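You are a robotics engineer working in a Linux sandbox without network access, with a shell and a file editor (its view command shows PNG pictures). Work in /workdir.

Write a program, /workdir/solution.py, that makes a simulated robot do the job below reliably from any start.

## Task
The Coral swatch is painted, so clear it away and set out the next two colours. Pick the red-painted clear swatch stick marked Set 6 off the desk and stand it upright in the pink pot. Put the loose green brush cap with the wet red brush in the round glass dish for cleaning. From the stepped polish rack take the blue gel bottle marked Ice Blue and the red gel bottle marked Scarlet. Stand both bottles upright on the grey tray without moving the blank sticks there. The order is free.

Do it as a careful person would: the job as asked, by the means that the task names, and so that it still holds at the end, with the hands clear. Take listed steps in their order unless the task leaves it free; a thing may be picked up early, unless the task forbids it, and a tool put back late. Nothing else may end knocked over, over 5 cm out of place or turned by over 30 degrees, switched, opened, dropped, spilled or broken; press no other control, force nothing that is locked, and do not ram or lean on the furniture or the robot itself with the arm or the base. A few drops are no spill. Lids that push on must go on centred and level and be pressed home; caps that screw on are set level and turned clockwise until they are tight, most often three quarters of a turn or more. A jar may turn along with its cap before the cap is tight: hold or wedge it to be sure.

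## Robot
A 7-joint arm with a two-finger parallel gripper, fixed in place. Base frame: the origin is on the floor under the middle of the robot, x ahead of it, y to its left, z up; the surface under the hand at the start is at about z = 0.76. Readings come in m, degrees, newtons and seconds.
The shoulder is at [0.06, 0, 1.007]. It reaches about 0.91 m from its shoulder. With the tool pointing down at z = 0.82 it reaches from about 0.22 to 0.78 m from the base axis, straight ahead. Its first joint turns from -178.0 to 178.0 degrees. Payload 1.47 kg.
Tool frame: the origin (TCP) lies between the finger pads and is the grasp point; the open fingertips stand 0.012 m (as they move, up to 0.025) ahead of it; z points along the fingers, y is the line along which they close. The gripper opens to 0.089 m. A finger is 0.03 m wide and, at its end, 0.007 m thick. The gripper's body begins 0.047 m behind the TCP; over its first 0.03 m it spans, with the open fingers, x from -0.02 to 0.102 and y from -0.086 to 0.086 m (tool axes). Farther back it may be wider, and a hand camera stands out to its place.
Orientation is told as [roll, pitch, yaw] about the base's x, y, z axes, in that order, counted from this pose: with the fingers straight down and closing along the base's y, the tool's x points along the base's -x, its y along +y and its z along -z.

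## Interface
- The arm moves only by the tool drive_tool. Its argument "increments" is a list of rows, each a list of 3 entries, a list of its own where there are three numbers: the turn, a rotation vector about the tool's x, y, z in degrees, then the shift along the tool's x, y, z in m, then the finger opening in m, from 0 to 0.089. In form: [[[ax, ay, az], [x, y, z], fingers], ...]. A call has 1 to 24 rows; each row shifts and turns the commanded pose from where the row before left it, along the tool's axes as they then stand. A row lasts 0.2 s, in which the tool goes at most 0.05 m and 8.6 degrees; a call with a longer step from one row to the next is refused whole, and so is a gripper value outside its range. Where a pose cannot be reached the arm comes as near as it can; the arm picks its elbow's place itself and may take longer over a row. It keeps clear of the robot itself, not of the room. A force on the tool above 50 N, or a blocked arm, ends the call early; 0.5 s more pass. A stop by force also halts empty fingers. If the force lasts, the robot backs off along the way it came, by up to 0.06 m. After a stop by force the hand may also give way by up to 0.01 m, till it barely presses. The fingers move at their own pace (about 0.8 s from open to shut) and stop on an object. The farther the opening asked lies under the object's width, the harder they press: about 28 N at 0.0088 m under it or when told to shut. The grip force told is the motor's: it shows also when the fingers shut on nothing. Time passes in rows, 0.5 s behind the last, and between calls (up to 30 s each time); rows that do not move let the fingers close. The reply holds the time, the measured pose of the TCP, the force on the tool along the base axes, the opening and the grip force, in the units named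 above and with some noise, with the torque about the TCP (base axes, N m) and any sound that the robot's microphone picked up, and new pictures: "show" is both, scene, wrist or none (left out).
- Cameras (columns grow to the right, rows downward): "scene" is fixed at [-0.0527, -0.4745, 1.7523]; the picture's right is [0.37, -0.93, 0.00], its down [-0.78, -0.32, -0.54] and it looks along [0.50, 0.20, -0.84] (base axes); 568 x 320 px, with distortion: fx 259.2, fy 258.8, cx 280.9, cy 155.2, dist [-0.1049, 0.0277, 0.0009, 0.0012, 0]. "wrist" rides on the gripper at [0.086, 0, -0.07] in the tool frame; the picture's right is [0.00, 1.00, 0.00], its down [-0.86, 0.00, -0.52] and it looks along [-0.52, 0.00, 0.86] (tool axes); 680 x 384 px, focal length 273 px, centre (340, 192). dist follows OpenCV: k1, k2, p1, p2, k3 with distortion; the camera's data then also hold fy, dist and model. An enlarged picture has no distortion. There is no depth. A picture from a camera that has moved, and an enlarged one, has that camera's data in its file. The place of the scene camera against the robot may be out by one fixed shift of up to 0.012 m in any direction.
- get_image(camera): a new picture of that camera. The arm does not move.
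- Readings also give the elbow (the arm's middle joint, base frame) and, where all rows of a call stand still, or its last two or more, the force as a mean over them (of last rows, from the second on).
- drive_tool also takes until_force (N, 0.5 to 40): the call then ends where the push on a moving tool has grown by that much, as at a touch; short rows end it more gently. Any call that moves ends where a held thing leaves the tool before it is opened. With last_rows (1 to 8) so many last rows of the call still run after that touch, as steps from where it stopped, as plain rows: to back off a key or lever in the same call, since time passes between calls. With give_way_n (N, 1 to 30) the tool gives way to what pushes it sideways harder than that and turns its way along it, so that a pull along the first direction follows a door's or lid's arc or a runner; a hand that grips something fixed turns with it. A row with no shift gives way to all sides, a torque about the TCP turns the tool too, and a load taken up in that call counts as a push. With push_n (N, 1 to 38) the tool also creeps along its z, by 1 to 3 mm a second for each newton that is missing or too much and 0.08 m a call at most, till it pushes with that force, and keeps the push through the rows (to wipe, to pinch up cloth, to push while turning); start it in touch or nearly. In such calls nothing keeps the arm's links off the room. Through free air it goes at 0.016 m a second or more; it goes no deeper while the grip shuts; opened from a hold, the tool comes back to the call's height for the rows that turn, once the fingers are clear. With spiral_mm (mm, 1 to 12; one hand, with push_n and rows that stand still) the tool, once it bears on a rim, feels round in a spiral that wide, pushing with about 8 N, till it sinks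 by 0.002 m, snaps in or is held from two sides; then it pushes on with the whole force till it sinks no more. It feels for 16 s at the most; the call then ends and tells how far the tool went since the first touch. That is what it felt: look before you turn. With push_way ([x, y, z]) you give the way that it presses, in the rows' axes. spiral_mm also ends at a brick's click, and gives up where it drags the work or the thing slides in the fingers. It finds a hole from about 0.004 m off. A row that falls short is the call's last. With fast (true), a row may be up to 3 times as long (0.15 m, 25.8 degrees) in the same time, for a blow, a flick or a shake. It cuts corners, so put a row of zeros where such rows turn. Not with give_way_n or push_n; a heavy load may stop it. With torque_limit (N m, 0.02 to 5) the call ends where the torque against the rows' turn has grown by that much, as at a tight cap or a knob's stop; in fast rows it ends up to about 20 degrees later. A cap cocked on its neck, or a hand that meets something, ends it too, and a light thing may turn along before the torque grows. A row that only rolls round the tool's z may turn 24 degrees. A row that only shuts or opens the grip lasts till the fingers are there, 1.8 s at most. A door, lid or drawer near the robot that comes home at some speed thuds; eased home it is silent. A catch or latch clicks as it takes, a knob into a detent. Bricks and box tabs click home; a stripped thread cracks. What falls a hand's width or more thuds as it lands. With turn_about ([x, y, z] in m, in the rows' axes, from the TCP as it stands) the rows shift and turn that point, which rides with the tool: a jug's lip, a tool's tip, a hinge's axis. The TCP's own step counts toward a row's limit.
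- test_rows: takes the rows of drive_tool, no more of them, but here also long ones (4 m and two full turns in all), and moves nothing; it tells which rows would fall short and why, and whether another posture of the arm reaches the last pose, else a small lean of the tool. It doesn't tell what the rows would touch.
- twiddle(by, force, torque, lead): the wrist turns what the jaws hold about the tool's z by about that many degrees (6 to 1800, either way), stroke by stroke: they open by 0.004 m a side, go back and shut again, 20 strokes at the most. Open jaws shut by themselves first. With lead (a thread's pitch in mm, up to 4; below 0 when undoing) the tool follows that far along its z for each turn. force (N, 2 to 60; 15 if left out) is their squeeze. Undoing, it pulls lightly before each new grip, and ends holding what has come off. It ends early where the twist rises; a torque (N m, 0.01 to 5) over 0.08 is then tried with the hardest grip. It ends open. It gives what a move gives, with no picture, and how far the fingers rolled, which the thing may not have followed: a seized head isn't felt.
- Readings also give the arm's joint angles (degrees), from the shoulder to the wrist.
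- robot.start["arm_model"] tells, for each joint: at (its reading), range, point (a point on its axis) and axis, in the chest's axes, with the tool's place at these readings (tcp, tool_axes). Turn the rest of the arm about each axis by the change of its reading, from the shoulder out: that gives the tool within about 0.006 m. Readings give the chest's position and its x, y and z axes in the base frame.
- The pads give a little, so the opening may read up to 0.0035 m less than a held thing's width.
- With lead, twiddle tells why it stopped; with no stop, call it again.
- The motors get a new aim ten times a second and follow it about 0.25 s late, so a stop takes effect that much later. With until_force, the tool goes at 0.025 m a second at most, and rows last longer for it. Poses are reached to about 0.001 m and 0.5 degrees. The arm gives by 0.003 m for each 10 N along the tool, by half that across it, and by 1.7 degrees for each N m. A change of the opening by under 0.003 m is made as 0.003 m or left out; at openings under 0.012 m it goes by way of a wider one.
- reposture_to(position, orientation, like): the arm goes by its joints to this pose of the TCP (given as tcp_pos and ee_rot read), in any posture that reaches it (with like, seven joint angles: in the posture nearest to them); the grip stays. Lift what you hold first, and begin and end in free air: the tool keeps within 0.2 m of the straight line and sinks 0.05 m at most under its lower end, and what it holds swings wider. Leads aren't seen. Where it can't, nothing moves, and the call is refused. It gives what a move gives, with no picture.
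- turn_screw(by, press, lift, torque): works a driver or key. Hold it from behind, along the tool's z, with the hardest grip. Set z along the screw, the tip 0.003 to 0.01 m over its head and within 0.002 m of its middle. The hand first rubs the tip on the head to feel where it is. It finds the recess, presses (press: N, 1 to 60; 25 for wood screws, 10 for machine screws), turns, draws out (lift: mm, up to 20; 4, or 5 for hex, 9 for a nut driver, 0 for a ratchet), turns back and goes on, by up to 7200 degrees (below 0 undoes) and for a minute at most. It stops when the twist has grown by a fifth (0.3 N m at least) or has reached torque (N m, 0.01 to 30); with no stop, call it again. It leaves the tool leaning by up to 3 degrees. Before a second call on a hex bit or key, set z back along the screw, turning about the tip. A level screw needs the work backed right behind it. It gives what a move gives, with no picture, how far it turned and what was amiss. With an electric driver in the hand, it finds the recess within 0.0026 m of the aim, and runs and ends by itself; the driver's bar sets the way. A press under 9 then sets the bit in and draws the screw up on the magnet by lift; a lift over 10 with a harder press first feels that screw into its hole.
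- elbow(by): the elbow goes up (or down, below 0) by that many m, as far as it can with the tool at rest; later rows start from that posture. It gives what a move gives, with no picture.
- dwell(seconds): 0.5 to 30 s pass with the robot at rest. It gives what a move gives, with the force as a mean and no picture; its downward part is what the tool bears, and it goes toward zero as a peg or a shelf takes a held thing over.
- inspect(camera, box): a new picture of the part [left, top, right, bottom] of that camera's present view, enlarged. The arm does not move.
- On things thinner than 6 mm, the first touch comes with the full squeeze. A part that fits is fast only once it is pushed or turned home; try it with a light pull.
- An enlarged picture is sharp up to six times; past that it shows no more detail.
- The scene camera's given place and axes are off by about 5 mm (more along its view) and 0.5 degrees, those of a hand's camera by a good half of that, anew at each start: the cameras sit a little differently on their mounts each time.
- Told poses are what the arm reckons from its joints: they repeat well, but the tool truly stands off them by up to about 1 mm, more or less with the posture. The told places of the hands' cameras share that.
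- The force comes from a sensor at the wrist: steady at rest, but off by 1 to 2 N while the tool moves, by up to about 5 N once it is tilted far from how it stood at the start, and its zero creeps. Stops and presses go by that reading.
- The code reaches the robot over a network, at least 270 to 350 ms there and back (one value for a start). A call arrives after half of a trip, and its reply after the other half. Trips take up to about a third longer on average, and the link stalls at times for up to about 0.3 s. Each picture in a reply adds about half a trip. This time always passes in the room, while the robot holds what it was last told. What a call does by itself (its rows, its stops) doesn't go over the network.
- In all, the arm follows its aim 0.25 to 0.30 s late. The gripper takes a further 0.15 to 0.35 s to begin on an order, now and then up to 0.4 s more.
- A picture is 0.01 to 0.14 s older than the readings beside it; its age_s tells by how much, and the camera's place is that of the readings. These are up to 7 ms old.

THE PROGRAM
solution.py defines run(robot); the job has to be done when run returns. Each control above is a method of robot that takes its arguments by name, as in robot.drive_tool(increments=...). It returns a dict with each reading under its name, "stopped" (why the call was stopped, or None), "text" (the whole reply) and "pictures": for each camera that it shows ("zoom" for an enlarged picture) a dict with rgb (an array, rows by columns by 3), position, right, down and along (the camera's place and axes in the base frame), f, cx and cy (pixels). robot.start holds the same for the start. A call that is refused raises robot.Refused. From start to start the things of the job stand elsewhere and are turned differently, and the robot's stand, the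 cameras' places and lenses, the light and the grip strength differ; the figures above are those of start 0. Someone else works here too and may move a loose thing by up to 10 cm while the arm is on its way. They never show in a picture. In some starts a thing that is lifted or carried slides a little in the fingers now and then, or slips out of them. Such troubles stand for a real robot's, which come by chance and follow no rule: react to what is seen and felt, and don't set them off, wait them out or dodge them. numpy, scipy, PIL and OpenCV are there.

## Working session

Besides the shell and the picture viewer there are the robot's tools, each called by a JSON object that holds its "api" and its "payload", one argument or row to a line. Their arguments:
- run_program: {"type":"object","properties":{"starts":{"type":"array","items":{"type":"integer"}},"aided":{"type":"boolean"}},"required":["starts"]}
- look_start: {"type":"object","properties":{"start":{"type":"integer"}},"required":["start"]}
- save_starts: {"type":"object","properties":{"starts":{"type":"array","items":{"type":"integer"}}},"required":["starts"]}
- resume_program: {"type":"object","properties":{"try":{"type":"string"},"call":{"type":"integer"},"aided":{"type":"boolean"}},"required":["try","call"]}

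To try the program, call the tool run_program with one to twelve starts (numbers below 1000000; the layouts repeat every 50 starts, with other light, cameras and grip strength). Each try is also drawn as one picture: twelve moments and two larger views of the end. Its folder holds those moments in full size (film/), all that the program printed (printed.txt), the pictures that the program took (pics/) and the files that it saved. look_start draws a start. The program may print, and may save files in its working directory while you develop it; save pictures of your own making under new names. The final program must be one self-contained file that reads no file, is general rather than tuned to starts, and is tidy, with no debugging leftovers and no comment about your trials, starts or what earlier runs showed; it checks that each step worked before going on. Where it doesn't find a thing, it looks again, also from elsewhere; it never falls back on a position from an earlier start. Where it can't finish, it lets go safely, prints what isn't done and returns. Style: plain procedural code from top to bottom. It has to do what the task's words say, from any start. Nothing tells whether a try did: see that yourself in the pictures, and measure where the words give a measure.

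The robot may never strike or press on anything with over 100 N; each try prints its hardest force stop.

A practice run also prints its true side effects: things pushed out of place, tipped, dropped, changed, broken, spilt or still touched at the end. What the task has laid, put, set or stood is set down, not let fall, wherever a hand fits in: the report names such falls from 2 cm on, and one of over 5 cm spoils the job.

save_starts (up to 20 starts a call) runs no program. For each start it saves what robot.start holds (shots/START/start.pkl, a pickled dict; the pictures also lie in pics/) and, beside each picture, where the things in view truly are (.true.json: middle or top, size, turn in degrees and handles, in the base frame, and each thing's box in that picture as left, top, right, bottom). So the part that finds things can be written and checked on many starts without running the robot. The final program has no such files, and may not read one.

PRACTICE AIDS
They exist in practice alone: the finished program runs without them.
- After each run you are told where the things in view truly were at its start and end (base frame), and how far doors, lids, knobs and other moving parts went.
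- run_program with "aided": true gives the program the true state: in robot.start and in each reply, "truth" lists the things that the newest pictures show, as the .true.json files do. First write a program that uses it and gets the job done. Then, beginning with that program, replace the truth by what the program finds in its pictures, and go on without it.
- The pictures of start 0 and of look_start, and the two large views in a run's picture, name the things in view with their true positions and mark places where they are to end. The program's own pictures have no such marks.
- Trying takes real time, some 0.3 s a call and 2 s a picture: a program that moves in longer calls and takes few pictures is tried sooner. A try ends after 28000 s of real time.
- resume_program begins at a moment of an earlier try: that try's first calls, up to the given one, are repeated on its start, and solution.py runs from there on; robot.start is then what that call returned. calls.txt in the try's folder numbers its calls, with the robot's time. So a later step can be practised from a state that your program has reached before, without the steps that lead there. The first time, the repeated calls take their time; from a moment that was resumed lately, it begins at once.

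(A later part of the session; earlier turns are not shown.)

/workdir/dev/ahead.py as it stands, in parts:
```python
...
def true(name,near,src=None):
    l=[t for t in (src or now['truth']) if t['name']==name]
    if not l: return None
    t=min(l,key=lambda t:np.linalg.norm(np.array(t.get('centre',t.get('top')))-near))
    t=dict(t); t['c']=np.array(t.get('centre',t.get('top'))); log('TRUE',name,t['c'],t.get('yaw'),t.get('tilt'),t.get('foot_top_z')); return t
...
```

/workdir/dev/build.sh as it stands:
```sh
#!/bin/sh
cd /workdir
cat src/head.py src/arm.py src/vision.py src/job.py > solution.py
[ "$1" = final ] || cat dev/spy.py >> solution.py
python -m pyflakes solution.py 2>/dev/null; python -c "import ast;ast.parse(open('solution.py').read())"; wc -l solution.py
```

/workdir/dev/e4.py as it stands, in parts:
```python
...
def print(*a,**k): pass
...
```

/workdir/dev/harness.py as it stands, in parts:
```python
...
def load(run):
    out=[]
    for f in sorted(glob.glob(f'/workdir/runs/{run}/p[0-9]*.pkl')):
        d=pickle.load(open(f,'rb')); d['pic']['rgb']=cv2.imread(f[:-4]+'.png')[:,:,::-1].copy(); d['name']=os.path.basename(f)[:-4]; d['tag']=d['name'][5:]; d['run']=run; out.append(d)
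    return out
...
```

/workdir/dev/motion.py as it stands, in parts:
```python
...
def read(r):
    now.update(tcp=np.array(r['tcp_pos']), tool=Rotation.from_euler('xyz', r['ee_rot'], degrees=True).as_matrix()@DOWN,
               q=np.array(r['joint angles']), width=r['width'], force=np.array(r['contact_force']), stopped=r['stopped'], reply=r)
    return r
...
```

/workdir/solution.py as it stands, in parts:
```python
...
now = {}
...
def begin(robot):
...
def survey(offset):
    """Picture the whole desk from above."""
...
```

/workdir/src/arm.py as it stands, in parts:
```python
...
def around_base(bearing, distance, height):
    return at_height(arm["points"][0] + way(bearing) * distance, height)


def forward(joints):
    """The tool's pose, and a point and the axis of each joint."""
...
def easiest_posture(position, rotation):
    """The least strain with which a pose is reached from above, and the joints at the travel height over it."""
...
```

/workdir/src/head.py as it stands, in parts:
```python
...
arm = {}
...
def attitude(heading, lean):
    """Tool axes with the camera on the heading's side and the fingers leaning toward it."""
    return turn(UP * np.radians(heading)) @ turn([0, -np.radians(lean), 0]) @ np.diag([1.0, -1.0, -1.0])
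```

View /workdir/dev/a.png

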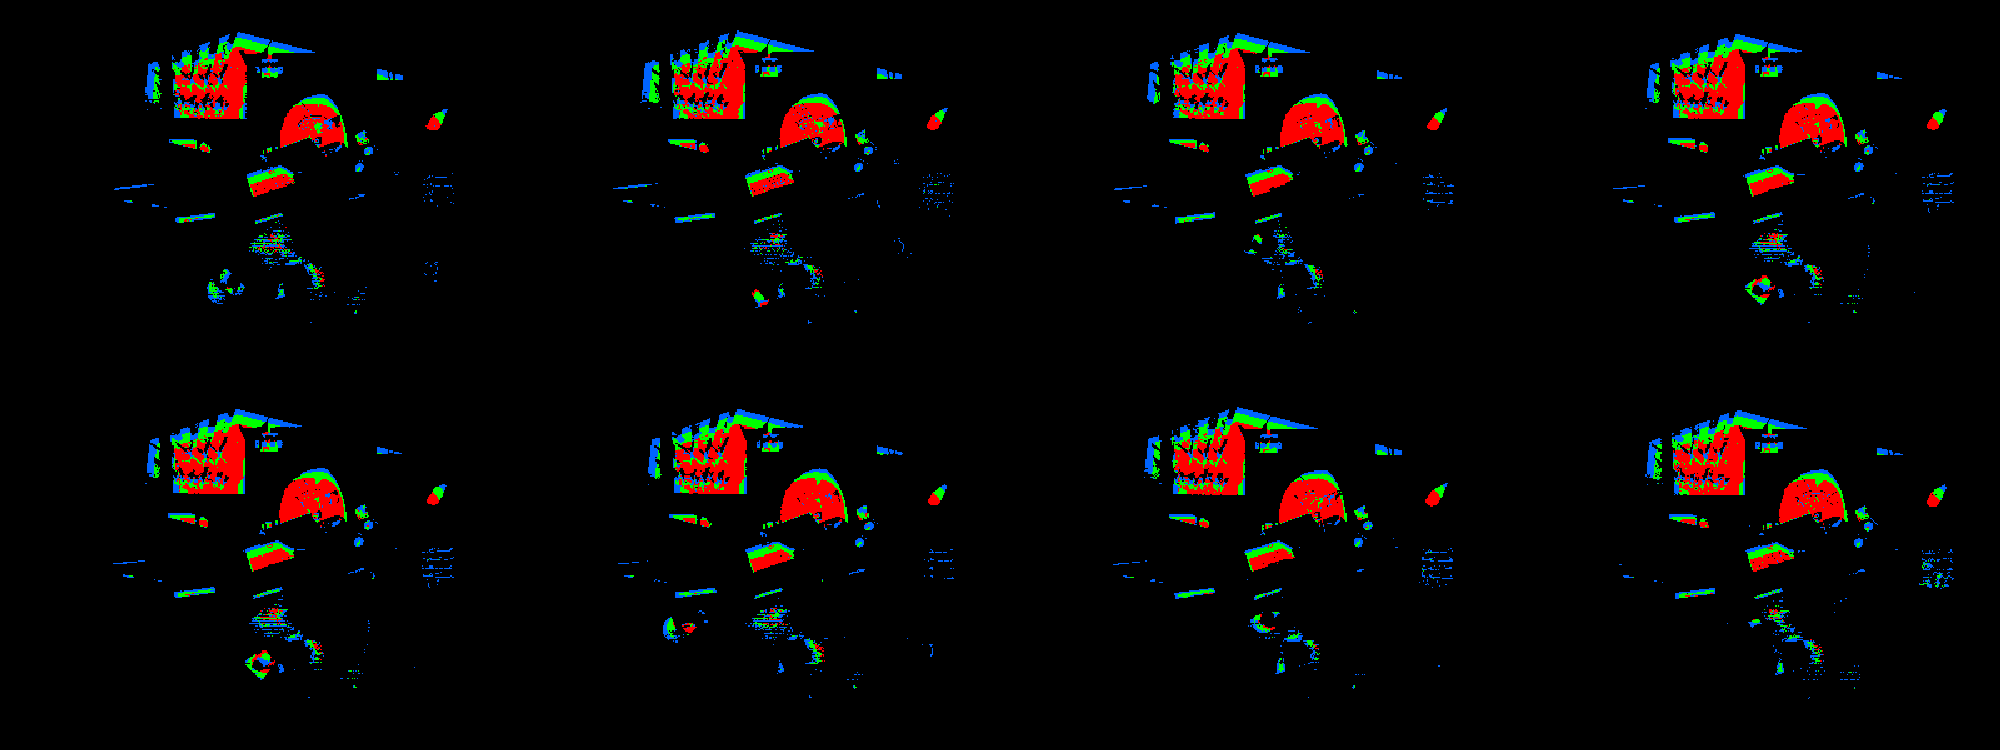

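```bash
cd /workdir; dev/build.sh; cat >> solution.py <<'E'
def _run(robot):
    begin(robot); now['surveys']=0; survey(0)
E
python - <<'E'
import json,glob
import numpy as np
for i in range(20):
    T=json.load(open(f'/workdir/shots/{i}/pics/000_scene.true.json'))['things']
    def g(n,near=None):
        l=[t for t in T if t['name']==n]
        if not l: return None
        return l[0] if near is None else min(l,key=lambda t:np.linalg.norm(np.array(t['centre'][:2])-near))
    s=g('swatch stick',[.3,-.25]); p=g('brush pot'); d=g('glass dish'); c=g('gel polish bottle',[.55,-.3])
    print(i,'stick',s and (s['centre'][:2],s['yaw']),'pot',p and p['centre'][:2],'dish',d and d['centre'][:2],'coral',c and c['centre'][:2])
print(sorted({t['name'] for t in T}))
E
```

```text
1029 solution.py
0 stick ([0.367, -0.412], -35.0) pot [0.348, -0.155] dish [0.294, -0.673] coral [0.486, -0.307]
1 stick ([0.25, -0.305], -113.0) pot [0.312, 0.091] dish [0.338, -0.572] coral None
2 stick ([0.361, -0.22], -22.0) pot [0.35, -0.04] dish [0.403, -0.383] coral [0.515, -0.191]
3 stick ([0.367, -0.164], 101.0) pot [0.246, -0.028] dish [0.406, -0.464] coral [0.84, 0.179]
4 stick ([0.247, -0.138], 18.0) pot [0.422, -0.017] dish [0.447, -0.623] coral [0.478, -0.177]
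5 stick None pot [0.42, -0.076] dish [0.252, -0.579] coral [0.84, 0.179]
6 stick ([0.358, -0.372], 171.0) pot [0.288, -0.048] dish [0.272, -0.543] coral [0.549, -0.392]
7 stick ([0.289, -0.117], 57.0) pot [0.393, -0.016] dish [0.456, -0.283] coral [0.512, -0.436]
8 stick ([0.411, -0.094], 101.0) pot [0.332, 0.022] dish [0.392, -0.492] coral [0.5, -0.241]
9 stick ([0.378, -0.399], -125.0) pot [0.367, 0.161] dish [0.33, -0.619] coral [0.522, -0.321]
10 stick ([0.364, -0.278], -86.0) pot [0.406, 0.204] dish [0.315, -0.556] coral [0.541, -0.232]
11 stick ([0.365, -0.074], -108.0) pot [0.376, 0.278] dish [0.398, -0.619] coral [0.64, -0.232]
12 stick ([0.3, -0.38], -134.0) pot [0.262, -0.199] dish [0.423, -0.515] coral [0.908, 0.088]
13 stick ([0.359, -0.307], -16.0) pot [0.308, 0.127] dish [0.256, -0.56] coral [0.596, -0.25]
14 stick ([0.365, -0.232], 127.0) pot [0.275, 0.242] dish [0.335, -0.369] coral [0.84, 0.179]
15 stick None pot [0.425, 0.072] dish [0.249, -0.272] coral [0.84, 0.179]
16 stick ([0.32, -0.296], -107.0) pot [0.299, 0.122] dish [0.323, -0.575] coral [0.84, 0.179]
17 stick ([0.373, -0.153], 168.0) pot [0.243, 0.02] dish [0.301, -0.237] coral [0.534, -0.451]
18 stick ([0.308, -0.27], -25.0) pot [0.368, 0.083] dish [0.398, -0.541] coral [0.84, 0.179]
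19 stick ([0.424, -0.343], -115.0) pot [0.312, 0.174] dish [0.299, -0.311] coral [0.84, 0.129]
['brush cap', 'brush pot', 'gel polish bottle', 'glass dish', 'marker cap', 'marker pen', 'swatch stick', 'swatch tray']
```

{"api": "run_program", "payload": {
  "starts": [50,52,58,59,62,65],
  "aided": true
}}

```text
start 50: the program crashed; ended at 6 s after 4 calls; force stops 0; side effects: none; picture: runs/018_start50/film.png
truly, at the start (base frame, m): swatch stick middle [0.367, -0.412, 0.762], turned -35.0 degrees; brush pot middle [0.348, -0.155, 0.798], turned -79.0 degrees; gel polish bottle middle [0.84, 0.129, 0.785], turned -121.0 degrees; swatch tray top [0.58, -0.645, 0.763], turned -90.0 degrees; gel polish bottle middle [0.908, 0.088, 0.817], turned -106.0 degrees; brush cap middle [0.566, -0.386, 0.768], turned 16.0 degrees; glass dish middle [0.294, -0.673, 0.775], turned 95.0 degrees; marker pen middle [0.5, -0.111, 0.766], turned 17.0 degrees; marker cap middle [0.517, -0.162, 0.766], turned 17.0 degrees; gel polish box lid middle [0.614, -0.108, 0.779], turned to -0.0 degrees (shut 0.0, open 150.0); gel polish bottle middle [0.486, -0.307, 0.78], turned -140.0 degrees; gel polish box middle [0.616, -0.107, 0.769], turned -72.0 degrees; emery board middle [0.5, 0.13, 0.762], turned -82.0 degrees
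truly, at the end (base frame, m): swatch stick middle [0.367, -0.412, 0.762], turned -35.0 degrees; brush pot middle [0.348, -0.155, 0.798], turned -79.0 degrees; swatch tray top [0.58, -0.645, 0.763], turned -90.0 degrees; brush cap middle [0.566, -0.386, 0.768], turned 16.0 degrees; glass dish middle [0.294, -0.673, 0.775], turned 95.0 degrees; gel polish bottle middle [0.486, -0.307, 0.78], turned -140.0 degrees; marker cap middle [0.517, -0.162, 0.766], turned 17.0 degrees; marker pen middle [0.5, -0.111, 0.766], turned 17.0 degrees; gel polish box lid middle [0.614, -0.108, 0.779], turned to -0.0 degrees (shut 0.0, open 150.0); gel polish box middle [0.616, -0.107, 0.769], turned -72.0 degrees; brush cap middle [0.646, -0.471, 0.794], turned -89.0 degrees; business card middle [0.667, -0.396, 0.76], turned -120.0 degrees; base coat bottle middle [0.646, -0.471, 0.78], turned -89.0 degrees
truly, parts that move: gel polish box lid turns from 0 (shut) to 150 (open) degrees: -0 at the start, -0 to -0 on the way, -0 at the end; ten second key slides from 0 (shut) to 2 (open) mm: -0 at the start, -0 to -0 on the way, -0 at the end; low heat key slides from 0 (shut) to 2 (open) mm: -0 at the start, -0 to -0 on the way, -0 at the end
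t 5.3 pics 0 cpu 0
Traceback (most recent call last):
  File "solution.py", line 1027, in run
    try: _run(Spy(robot))
         ~~~~^^^^^^^^^^^^
  File "solution.py", line 1031, in _run
    begin(robot); now['surveys']=0; survey(0)
                                    ~~~~~~^^^
  File "solution.py", line 1013, in g
    try: r=f(*a,**k)
           ~^^^^^^^^
  File "solution.py", line 586, in survey
    swing_over(around_base(bearing + offset, distance, 0.3), attitude(bearing + offset, lean), OPEN)
    ~~~~~~~~~~^^^^^^^^^^^^^^^^^^^^^^^^^^^^^^^^^^^^^^^^^^^^^^^^^^^^^^^^^^^^^^^^^^^^^^^^^^^^^^^^^^^^^^
  File "solution.py", line 275, in swing_over
    raise Setback("the arm found no way")
<run_path>.Setback: the arm found no way

start 52: the program crashed; ended at 6 s after 4 calls; force stops 0; side effects: none; picture: runs/018_start52/film.png
truly, at the start (base frame, m): swatch stick middle [0.361, -0.22, 0.762], turned -22.0 degrees; brush pot middle [0.35, -0.04, 0.798], turned 111.0 degrees; swatch tray top [0.58, -0.595, 0.763], turned -90.0 degrees; gel polish bottle middle [0.908, 0.138, 0.817], turned -106.0 degrees; brush cap middle [0.566, -0.336, 0.768], turned 16.0 degrees; glass dish middle [0.403, -0.383, 0.775], turned 176.0 degrees; gel polish bottle middle [0.515, -0.191, 0.78], turned -37.0 degrees; marker cap middle [0.517, -0.112, 0.766], turned 17.0 degrees; marker pen middle [0.501, -0.061, 0.766], turned 17.0 degrees; gel polish box lid middle [0.614, -0.058, 0.779], turned to -0.0 degrees (shut 0.0, open 150.0); gel polish box middle [0.616, -0.057, 0.769], turned -72.0 degrees; ten second key middle [0.751, -0.161, 0.851], slid to -0.0 (shut 0.0, open 0.002)
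truly, at the end (base frame, m): swatch stick middle [0.361, -0.22, 0.762], turned -22.0 degrees; brush pot middle [0.35, -0.04, 0.798], turned 111.0 degrees; swatch tray top [0.58, -0.595, 0.763], turned -90.0 degrees; brush cap middle [0.566, -0.336, 0.768], turned 16.0 degrees; glass dish middle [0.403, -0.383, 0.775], turned 176.0 degrees; gel polish bottle middle [0.515, -0.191, 0.78], turned -37.0 degrees; marker cap middle [0.517, -0.112, 0.766], turned 17.0 degrees; marker pen middle [0.501, -0.061, 0.766], turned 17.0 degrees; brush cap middle [0.646, -0.421, 0.794], turned -89.0 degrees; brush cap middle [0.673, -0.419, 0.794], turned 3.0 degrees; base coat bottle middle [0.646, -0.421, 0.78], turned -89.0 degrees; business card middle [0.667, -0.346, 0.76], turned -120.0 degrees; gel polish box lid middle [0.614, -0.058, 0.779], turned to -0.0 degrees (shut 0.0, open 150.0); top coat bottle middle [0.673, -0.419, 0.78], turned 3.0 degrees; gel polish box middle [0.616, -0.057, 0.769], turned -72.0 degrees
truly, parts that move: gel polish box lid turns from 0 (shut) to 150 (open) degrees: -0 at the start, -0 to -0 on the way, -0 at the end; ten second key slides from 0 (shut) to 2 (open) mm: -0 at the start, -0 to -0 on the way, -0 at the end; low heat key slides from 0 (shut) to 2 (open) mm: -0 at the start, -0 to -0 on the way, -0 at the end
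t 5.4 pics 0 cpu 0
Traceback (most recent call last):
  File "solution.py", line 1027, in run
    try: _run(Spy(robot))
         ~~~~^^^^^^^^^^^^
  File "solution.py", line 1031, in _run
    begin(robot); now['surveys']=0; survey(0)
                                    ~~~~~~^^^
  File "solution.py", line 1013, in g
    try: r=f(*a,**k)
           ~^^^^^^^^
  File "solution.py", line 586, in survey
    swing_over(around_base(bearing + offset, distance, 0.3), attitude(bearing + offset, lean), OPEN)
    ~~~~~~~~~~^^^^^^^^^^^^^^^^^^^^^^^^^^^^^^^^^^^^^^^^^^^^^^^^^^^^^^^^^^^^^^^^^^^^^^^^^^^^^^^^^^^^^^
  File "solution.py", line 275, in swing_over
    raise Setback("the arm found no way")
<run_path>.Setback: the arm found no way

start 58: the program crashed; ended at 6 s after 4 calls; force stops 0; side effects: none; picture: runs/018_start58/film.png
truly, at the start (base frame, m): swatch stick middle [0.411, -0.094, 0.762], turned 101.0 degrees; brush pot middle [0.332, 0.022, 0.798], turned 121.0 degrees; swatch tray top [0.58, -0.595, 0.763], turned -90.0 degrees; gel polish bottle middle [0.908, 0.138, 0.817], turned -106.0 degrees; brush cap middle [0.566, -0.336, 0.768], turned 16.0 degrees; glass dish middle [0.392, -0.492, 0.775], turned 25.0 degrees; gel polish bottle middle [0.5, -0.241, 0.78], turned 163.0 degrees; marker cap middle [0.517, -0.112, 0.766], turned 17.0 degrees; marker pen middle [0.501, -0.061, 0.766], turned 17.0 degrees; gel polish box lid middle [0.614, -0.058, 0.779], turned to -0.0 degrees (shut 0.0, open 150.0); gel polish box middle [0.616, -0.057, 0.769], turned -72.0 degrees; ten second key middle [0.751, -0.162, 0.851], slid to -0.0 (shut 0.0, open 0.002); low heat key middle [0.757, -0.222, 0.851], slid to -0.0 (shut 0.0, open 0.002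); thirty second key middle [0.766, -0.18, 0.855], slid to -0.0 (shut 0.0, open 0.002); mixing cup middle [0.679, -0.039, 0.768], turned -90.0 degrees; sixty second key middle [0.768, -0.201, 0.855], slid to -0.0 (shut 0.0, open 0.002)
truly, at the end (base frame, m): swatch stick middle [0.411, -0.094, 0.762], turned 101.0 degrees; brush pot middle [0.332, 0.022, 0.798], turned 121.0 degrees; swatch tray top [0.58, -0.595, 0.763], turned -90.0 degrees; gel polish bottle middle [0.908, 0.138, 0.817], turned -106.0 degrees; brush cap middle [0.566, -0.336, 0.768], turned 16.0 degrees; glass dish middle [0.392, -0.492, 0.775], turned 25.0 degrees; gel polish bottle middle [0.5, -0.241, 0.78], turned 163.0 degrees; marker cap middle [0.517, -0.112, 0.766], turned 17.0 degrees; brush cap middle [0.646, -0.421, 0.794], turned -89.0 degrees; marker pen middle [0.501, -0.061, 0.766], turned 17.0 degrees; brush cap middle [0.673, -0.42, 0.794], turned 3.0 degrees; base coat bottle middle [0.646, -0.421, 0.78], turned -89.0 degrees; business card middle [0.667, -0.346, 0.76], turned -120.0 degrees; top coat bottle middle [0.673, -0.42, 0.78], turned 3.0 degrees
truly, parts that move: gel polish box lid turns from 0 (shut) to 150 (open) degrees: -0 at the start, -0 to -0 on the way, -0 at the end; ten second key slides from 0 (shut) to 2 (open) mm: -0 at the start, -0 to -0 on the way, -0 at the end; low heat key slides from 0 (shut) to 2 (open) mm: -0 at the start, -0 to -0 on the way, -0 at the end; thirty second key slides from 0 (shut) to 2 (open) mm: -0 at the start, -0 to -0 on the way, -0 at the end; sixty second key slides from 0 (shut) to 2 (open) mm: -0 at the start, -0 to -0 on the way, -0 at the end
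t 5.4 pics 0 cpu 0
Traceback (most recent call last):
  File "solution.py", line 1027, in run
    try: _run(Spy(robot))
         ~~~~^^^^^^^^^^^^
  File "solution.py", line 1031, in _run
    begin(robot); now['surveys']=0; survey(0)
                                    ~~~~~~^^^
  File "solution.py", line 1013, in g
    try: r=f(*a,**k)
           ~^^^^^^^^
  File "solution.py", line 586, in survey
    swing_over(around_base(bearing + offset, distance, 0.3), attitude(bearing + offset, lean), OPEN)
    ~~~~~~~~~~^^^^^^^^^^^^^^^^^^^^^^^^^^^^^^^^^^^^^^^^^^^^^^^^^^^^^^^^^^^^^^^^^^^^^^^^^^^^^^^^^^^^^^
  File "solution.py", line 275, in swing_over
    raise Setback("the arm found no way")
<run_path>.Setback: the arm found no way

start 59: the program crashed; ended at 5 s after 4 calls; force stops 0; side effects: none; picture: runs/018_start59/film.png
truly, at the start (base frame, m): swatch stick middle [0.378, -0.399, 0.762], turned -125.0 degrees; brush pot middle [0.367, 0.161, 0.798], turned -133.0 degrees; gel polish bottle middle [0.84, 0.179, 0.785], turned -121.0 degrees; swatch tray top [0.58, -0.595, 0.763], turned -90.0 degrees; brush cap middle [0.566, -0.336, 0.768], turned 16.0 degrees; glass dish middle [0.33, -0.619, 0.775], turned -147.0 degrees
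truly, at the end (base frame, m): swatch stick middle [0.378, -0.399, 0.762], turned -125.0 degrees; brush pot middle [0.367, 0.161, 0.798], turned -133.0 degrees; gel polish bottle middle [0.84, 0.179, 0.785], turned -121.0 degrees; swatch tray top [0.58, -0.595, 0.763], turned -90.0 degrees; brush cap middle [0.566, -0.336, 0.768], turned 16.0 degrees; glass dish middle [0.33, -0.619, 0.775], turned -147.0 degrees; gel polish bottle middle [0.522, -0.321, 0.78], turned -114.0 degrees
t 4.7 pics 0 cpu 0
Traceback (most recent call last):
  File "solution.py", line 1027, in run
    try: _run(Spy(robot))
         ~~~~^^^^^^^^^^^^
  File "solution.py", line 1031, in _run
    begin(robot); now['surveys']=0; survey(0)
                                    ~~~~~~^^^
  File "solution.py", line 1013, in g
    try: r=f(*a,**k)
           ~^^^^^^^^
  File "solution.py", line 586, in survey
    swing_over(around_base(bearing + offset, distance, 0.3), attitude(bearing + offset, lean), OPEN)
    ~~~~~~~~~~^^^^^^^^^^^^^^^^^^^^^^^^^^^^^^^^^^^^^^^^^^^^^^^^^^^^^^^^^^^^^^^^^^^^^^^^^^^^^^^^^^^^^^
  File "solution.py", line 275, in swing_over
    raise Setback("the arm found no way")
<run_path>.Setback: the arm found no way

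start 62: the program crashed; ended at 5 s after 4 calls; force stops 0; side effects: none; picture: runs/018_start62/film.png
truly, at the start (base frame, m): swatch stick middle [0.3, -0.38, 0.762], turned -134.0 degrees; brush pot middle [0.262, -0.199, 0.798], turned 36.0 degrees; gel polish bottle middle [0.84, 0.129, 0.785], turned -121.0 degrees; swatch tray top [0.58, -0.645, 0.763], turned -90.0 degrees; gel polish bottle middle [0.908, 0.088, 0.817], turned -106.0 degrees; brush cap middle [0.566, -0.386, 0.768], turned 16.0 degrees; glass dish middle [0.423, -0.515, 0.775], turned 2.0 degrees; marker pen middle [0.5, -0.111, 0.766], turned 17.0 degrees; marker cap middle [0.517, -0.162, 0.766], turned 17.0 degrees; gel polish bottle middle [0.521, -0.236, 0.78], turned 160.0 degrees; gel polish box lid middle [0.614, -0.108, 0.779], turned to -0.0 degrees (shut 0.0, open 150.0); gel polish box middle [0.616, -0.107, 0.769], turned -72.0 degrees; emery board middle [0.5, 0.13, 0.762], turned -82.0 degrees
truly, at the end (base frame, m): swatch stick middle [0.3, -0.38, 0.762], turned -134.0 degrees; brush pot middle [0.262, -0.199, 0.798], turned 36.0 degrees; swatch tray top [0.58, -0.645, 0.763], turned -90.0 degrees; gel polish bottle middle [0.908, 0.088, 0.817], turned -106.0 degrees; brush cap middle [0.566, -0.386, 0.768], turned 16.0 degrees; glass dish middle [0.423, -0.515, 0.775], turned 2.0 degrees; gel polish bottle middle [0.521, -0.236, 0.78], turned 160.0 degrees; marker cap middle [0.517, -0.162, 0.766], turned 17.0 degrees; marker pen middle [0.5, -0.111, 0.766], turned 17.0 degrees; gel polish box lid middle [0.614, -0.108, 0.779], turned to -0.0 degrees (shut 0.0, open 150.0); gel polish box middle [0.616, -0.107, 0.769], turned -72.0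 degrees; brush cap middle [0.646, -0.471, 0.794], turned -89.0 degrees; business card middle [0.667, -0.396, 0.76], turned -120.0 degrees; brush cap middle [0.673, -0.47, 0.794], turned 3.0 degrees; base coat bottle middle [0.646, -0.471, 0.78], turned -89.0 degrees
truly, parts that move: gel polish box lid turns from 0 (shut) to 150 (open) degrees: -0 at the start, -0 to -0 on the way, -0 at the end; ten second key slides from 0 (shut) to 2 (open) mm: -0 at the start, -0 to -0 on the way, -0 at the end; low heat key slides from 0 (shut) to 2 (open) mm: -0 at the start, -0 to -0 on the way, -0 at the end
t 4.6 pics 0 cpu 0
Traceback (most recent call last):
  File "solution.py", line 1027, in run
    try: _run(Spy(robot))
         ~~~~^^^^^^^^^^^^
  File "solution.py", line 1031, in _run
    begin(robot); now['surveys']=0; survey(0)
                                    ~~~~~~^^^
  File "solution.py", line 1013, in g
    try: r=f(*a,**k)
           ~^^^^^^^^
  File "solution.py", line 586, in survey
    swing_over(around_base(bearing + offset, distance, 0.3), attitude(bearing + offset, lean), OPEN)
    ~~~~~~~~~~^^^^^^^^^^^^^^^^^^^^^^^^^^^^^^^^^^^^^^^^^^^^^^^^^^^^^^^^^^^^^^^^^^^^^^^^^^^^^^^^^^^^^^
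  File "solution.py", line 275, in swing_over
    raise Setback("the arm found no way")
<run_path>.Setback: the arm found no way

start 65: the program crashed; ended at 6 s after 4 calls; force stops 0; side effects: none; picture: runs/018_start65/film.png
truly, at the start (base frame, m): swatch stick middle [0.328, -0.374, 0.762], turned 165.0 degrees; brush pot middle [0.425, 0.072, 0.798], turned -124.0 degrees; gel polish bottle middle [0.84, 0.179, 0.785], turned -121.0 degrees; swatch tray top [0.58, -0.595, 0.763], turned -90.0 degrees; brush cap middle [0.566, -0.336, 0.768], turned 16.0 degrees; glass dish middle [0.249, -0.272, 0.775], turned -96.0 degrees; gel polish bottle middle [0.587, -0.264, 0.78], turned 54.0 degrees
truly, at the end (base frame, m): swatch stick middle [0.328, -0.374, 0.762], turned 165.0 degrees; brush pot middle [0.425, 0.072, 0.798], turned -124.0 degrees; swatch tray top [0.58, -0.595, 0.763], turned -90.0 degrees; brush cap middle [0.566, -0.336, 0.768], turned 16.0 degrees; glass dish middle [0.249, -0.272, 0.775], turned -96.0 degrees; gel polish bottle middle [0.587, -0.264, 0.78], turned 54.0 degrees; marker cap middle [0.517, -0.112, 0.766], turned 17.0 degrees; brush cap middle [0.646, -0.421, 0.794], turned -89.0 degrees
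t 5.1 pics 0 cpu 0
Traceback (most recent call last):
  File "solution.py", line 1027, in run
    try: _run(Spy(robot))
         ~~~~^^^^^^^^^^^^
  File "solution.py", line 1031, in _run
    begin(robot); now['surveys']=0; survey(0)
                                    ~~~~~~^^^
  File "solution.py", line 1013, in g
    try: r=f(*a,**k)
           ~^^^^^^^^
  File "solution.py", line 586, in survey
    swing_over(around_base(bearing + offset, distance, 0.3), attitude(bearing + offset, lean), OPEN)
    ~~~~~~~~~~^^^^^^^^^^^^^^^^^^^^^^^^^^^^^^^^^^^^^^^^^^^^^^^^^^^^^^^^^^^^^^^^^^^^^^^^^^^^^^^^^^^^^^
  File "solution.py", line 275, in swing_over
    raise Setback("the arm found no way")
<run_path>.Setback: the arm found no way
```

```bash
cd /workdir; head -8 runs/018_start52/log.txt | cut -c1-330
cat > dev/k1.py <<'E'
exec(open('/workdir/dev/base.py').read()); exec(open('/workdir/src/arm.py').read())
class Rb: start=pickle.load(open('/workdir/shots/1/start.pkl','rb'))
begin(Rb)
if len(sys.argv)>1:
  for r in(.28,.31,.34,.38):
    for l in (0,8,15):
        for h in (.22,.3):
            c,q=easiest_posture(around_base(-65,r,h),attitude(-65,l)); print(r,l,h,round(c,1),q if q is None else (q.round(),forward(q)[2][2].round(3)))
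E
python dev/k1.py 1
```

```text
    0 c0  > survey 0
    0 c1   REFUSED reposture_to it found no way there; nothing moved
    4 c2   . repos 0 [ 0.3743 -0.2794  1.0598] q [-40. -11.  -2. 114.  -0.  78.  -0.] F [-0.4, 0.0, -0.1] w 0.0888 0.1  
    5 c3   . drive 1 [ 0.3743 -0.2794  1.06  ] q [-40. -11.  -2. 114.  -0.  78.   0.] F [-0.3, -0.1, -0.2] w 0.0888 0.1  
    5 c4   REFUSED reposture_to it found no way there; nothing moved
    5 c4  ! survey the arm found no way
Traceback (most recent call last):
  File "solution.py", line 1027, in run
0.28 0 0.22 3.5 (array([-77., -40.,  10., 149.,   6.,  71.,  -6.]), array([0.017, 0.183, 1.232]))
0.28 0 0.3 2.6 (array([-75., -40.,   7., 135.,   5.,  84.,  -5.]), array([0.013, 0.181, 1.232]))
0.28 8 0.22 3.9 (array([-77., -48.,  10., 155.,   9.,  65.,  -8.]), array([0.012, 0.212, 1.203]))
0.28 8 0.3 3.7 (array([-80., -48.,  10., 142.,   8.,  78.,  -9.]), array([0.021, 0.213, 1.204]))
0.28 15 0.22 17.1 (array([ -4., -77., -40., 156., -50.,  85.,  45.]), array([-0.225,  0.022,  1.072]))
0.28 15 0.3 4.7 (array([-83., -55.,  12., 147.,  13.,  73., -13.]), array([0.032, 0.238, 1.176]))
0.31 0 0.22 4.8 (array([-81., -33.,  13., 144.,   8.,  69.,  -7.]), array([0.034, 0.159, 1.251]))
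0.31 0 0.3 2.2 (array([-73., -33.,   6., 132.,   3.,  82.,  -4.]), array([0.013, 0.154, 1.252]))
0.31 8 0.22 3.4 (array([-75., -40.,   9., 151.,   7.,  61.,  -6.]), array([0.013, 0.183, 1.231]))
0.31 8 0.3 3.4 (array([-78., -41.,   9., 138.,   7.,  75.,  -7.]), array([0.019, 0.188, 1.228]))
0.31 15 0.22 5.9 (array([-75., -47.,   9., 157.,   9.,  55.,  -7.]), array([0.005, 0.206, 1.208]))
0.31 15 0.3 4.6 (array([-82., -48.,  11., 144.,  11.,  69., -11.]), array([0.029, 0.215, 1.204]))
0.34 0 0.22 0.0 (array([-65., -26.,  -0., 140.,  -0.,  66.,  -0.]), array([0.006, 0.116, 1.27 ]))
0.34 0 0.3 0.0 (array([-65., -27.,  -0., 127.,  -0.,  80.,  -0.]), array([0.004, 0.121, 1.268]))
0.34 8 0.22 2.7 (array([-73., -33.,   7., 147.,   5.,  58.,  -4.]), array([0.015, 0.153, 1.253]))
0.34 8 0.3 2.9 (array([-76., -34.,   8., 134.,   5.,  72.,  -5.]), array([0.019, 0.161, 1.249]))
0.34 15 0.22 4.5 (array([-78., -39.,  11., 153.,  10.,  51.,  -8.]), array([0.021, 0.181, 1.234]))
0.34 15 0.3 4.2 (array([-80., -41.,  11., 140.,   9.,  65.,  -8.]), array([0.026, 0.189, 1.228]))
0.38 0 0.22 0.0 (array([-65., -18.,  -0., 133.,  -0.,  65.,  -0.]), array([0.022, 0.081, 1.286]))
0.38 0 0.3 0.0 (array([-65., -19.,  -0., 121.,  -0.,  78.,  -0.]), array([0.019, 0.088, 1.284]))
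0.38 8 0.22 0.0 (array([-65., -24.,  -0., 140.,  -0.,  56.,  -0.]), array([0.01 , 0.108, 1.275]))
0.38 8 0.3 0.0 (array([-65., -26.,  -0., 129.,  -0.,  69.,  -0.]), array([0.006, 0.116, 1.27 ]))
0.38 15 0.22 3.5 (array([-75., -30.,   9., 147.,   7.,  48.,  -5.]), array([0.023, 0.14 , 1.262]))
0.38 15 0.3 3.5 (array([-77., -32.,  10., 135.,   7.,  62.,  -6.]), array([0.025, 0.152, 1.255]))
```

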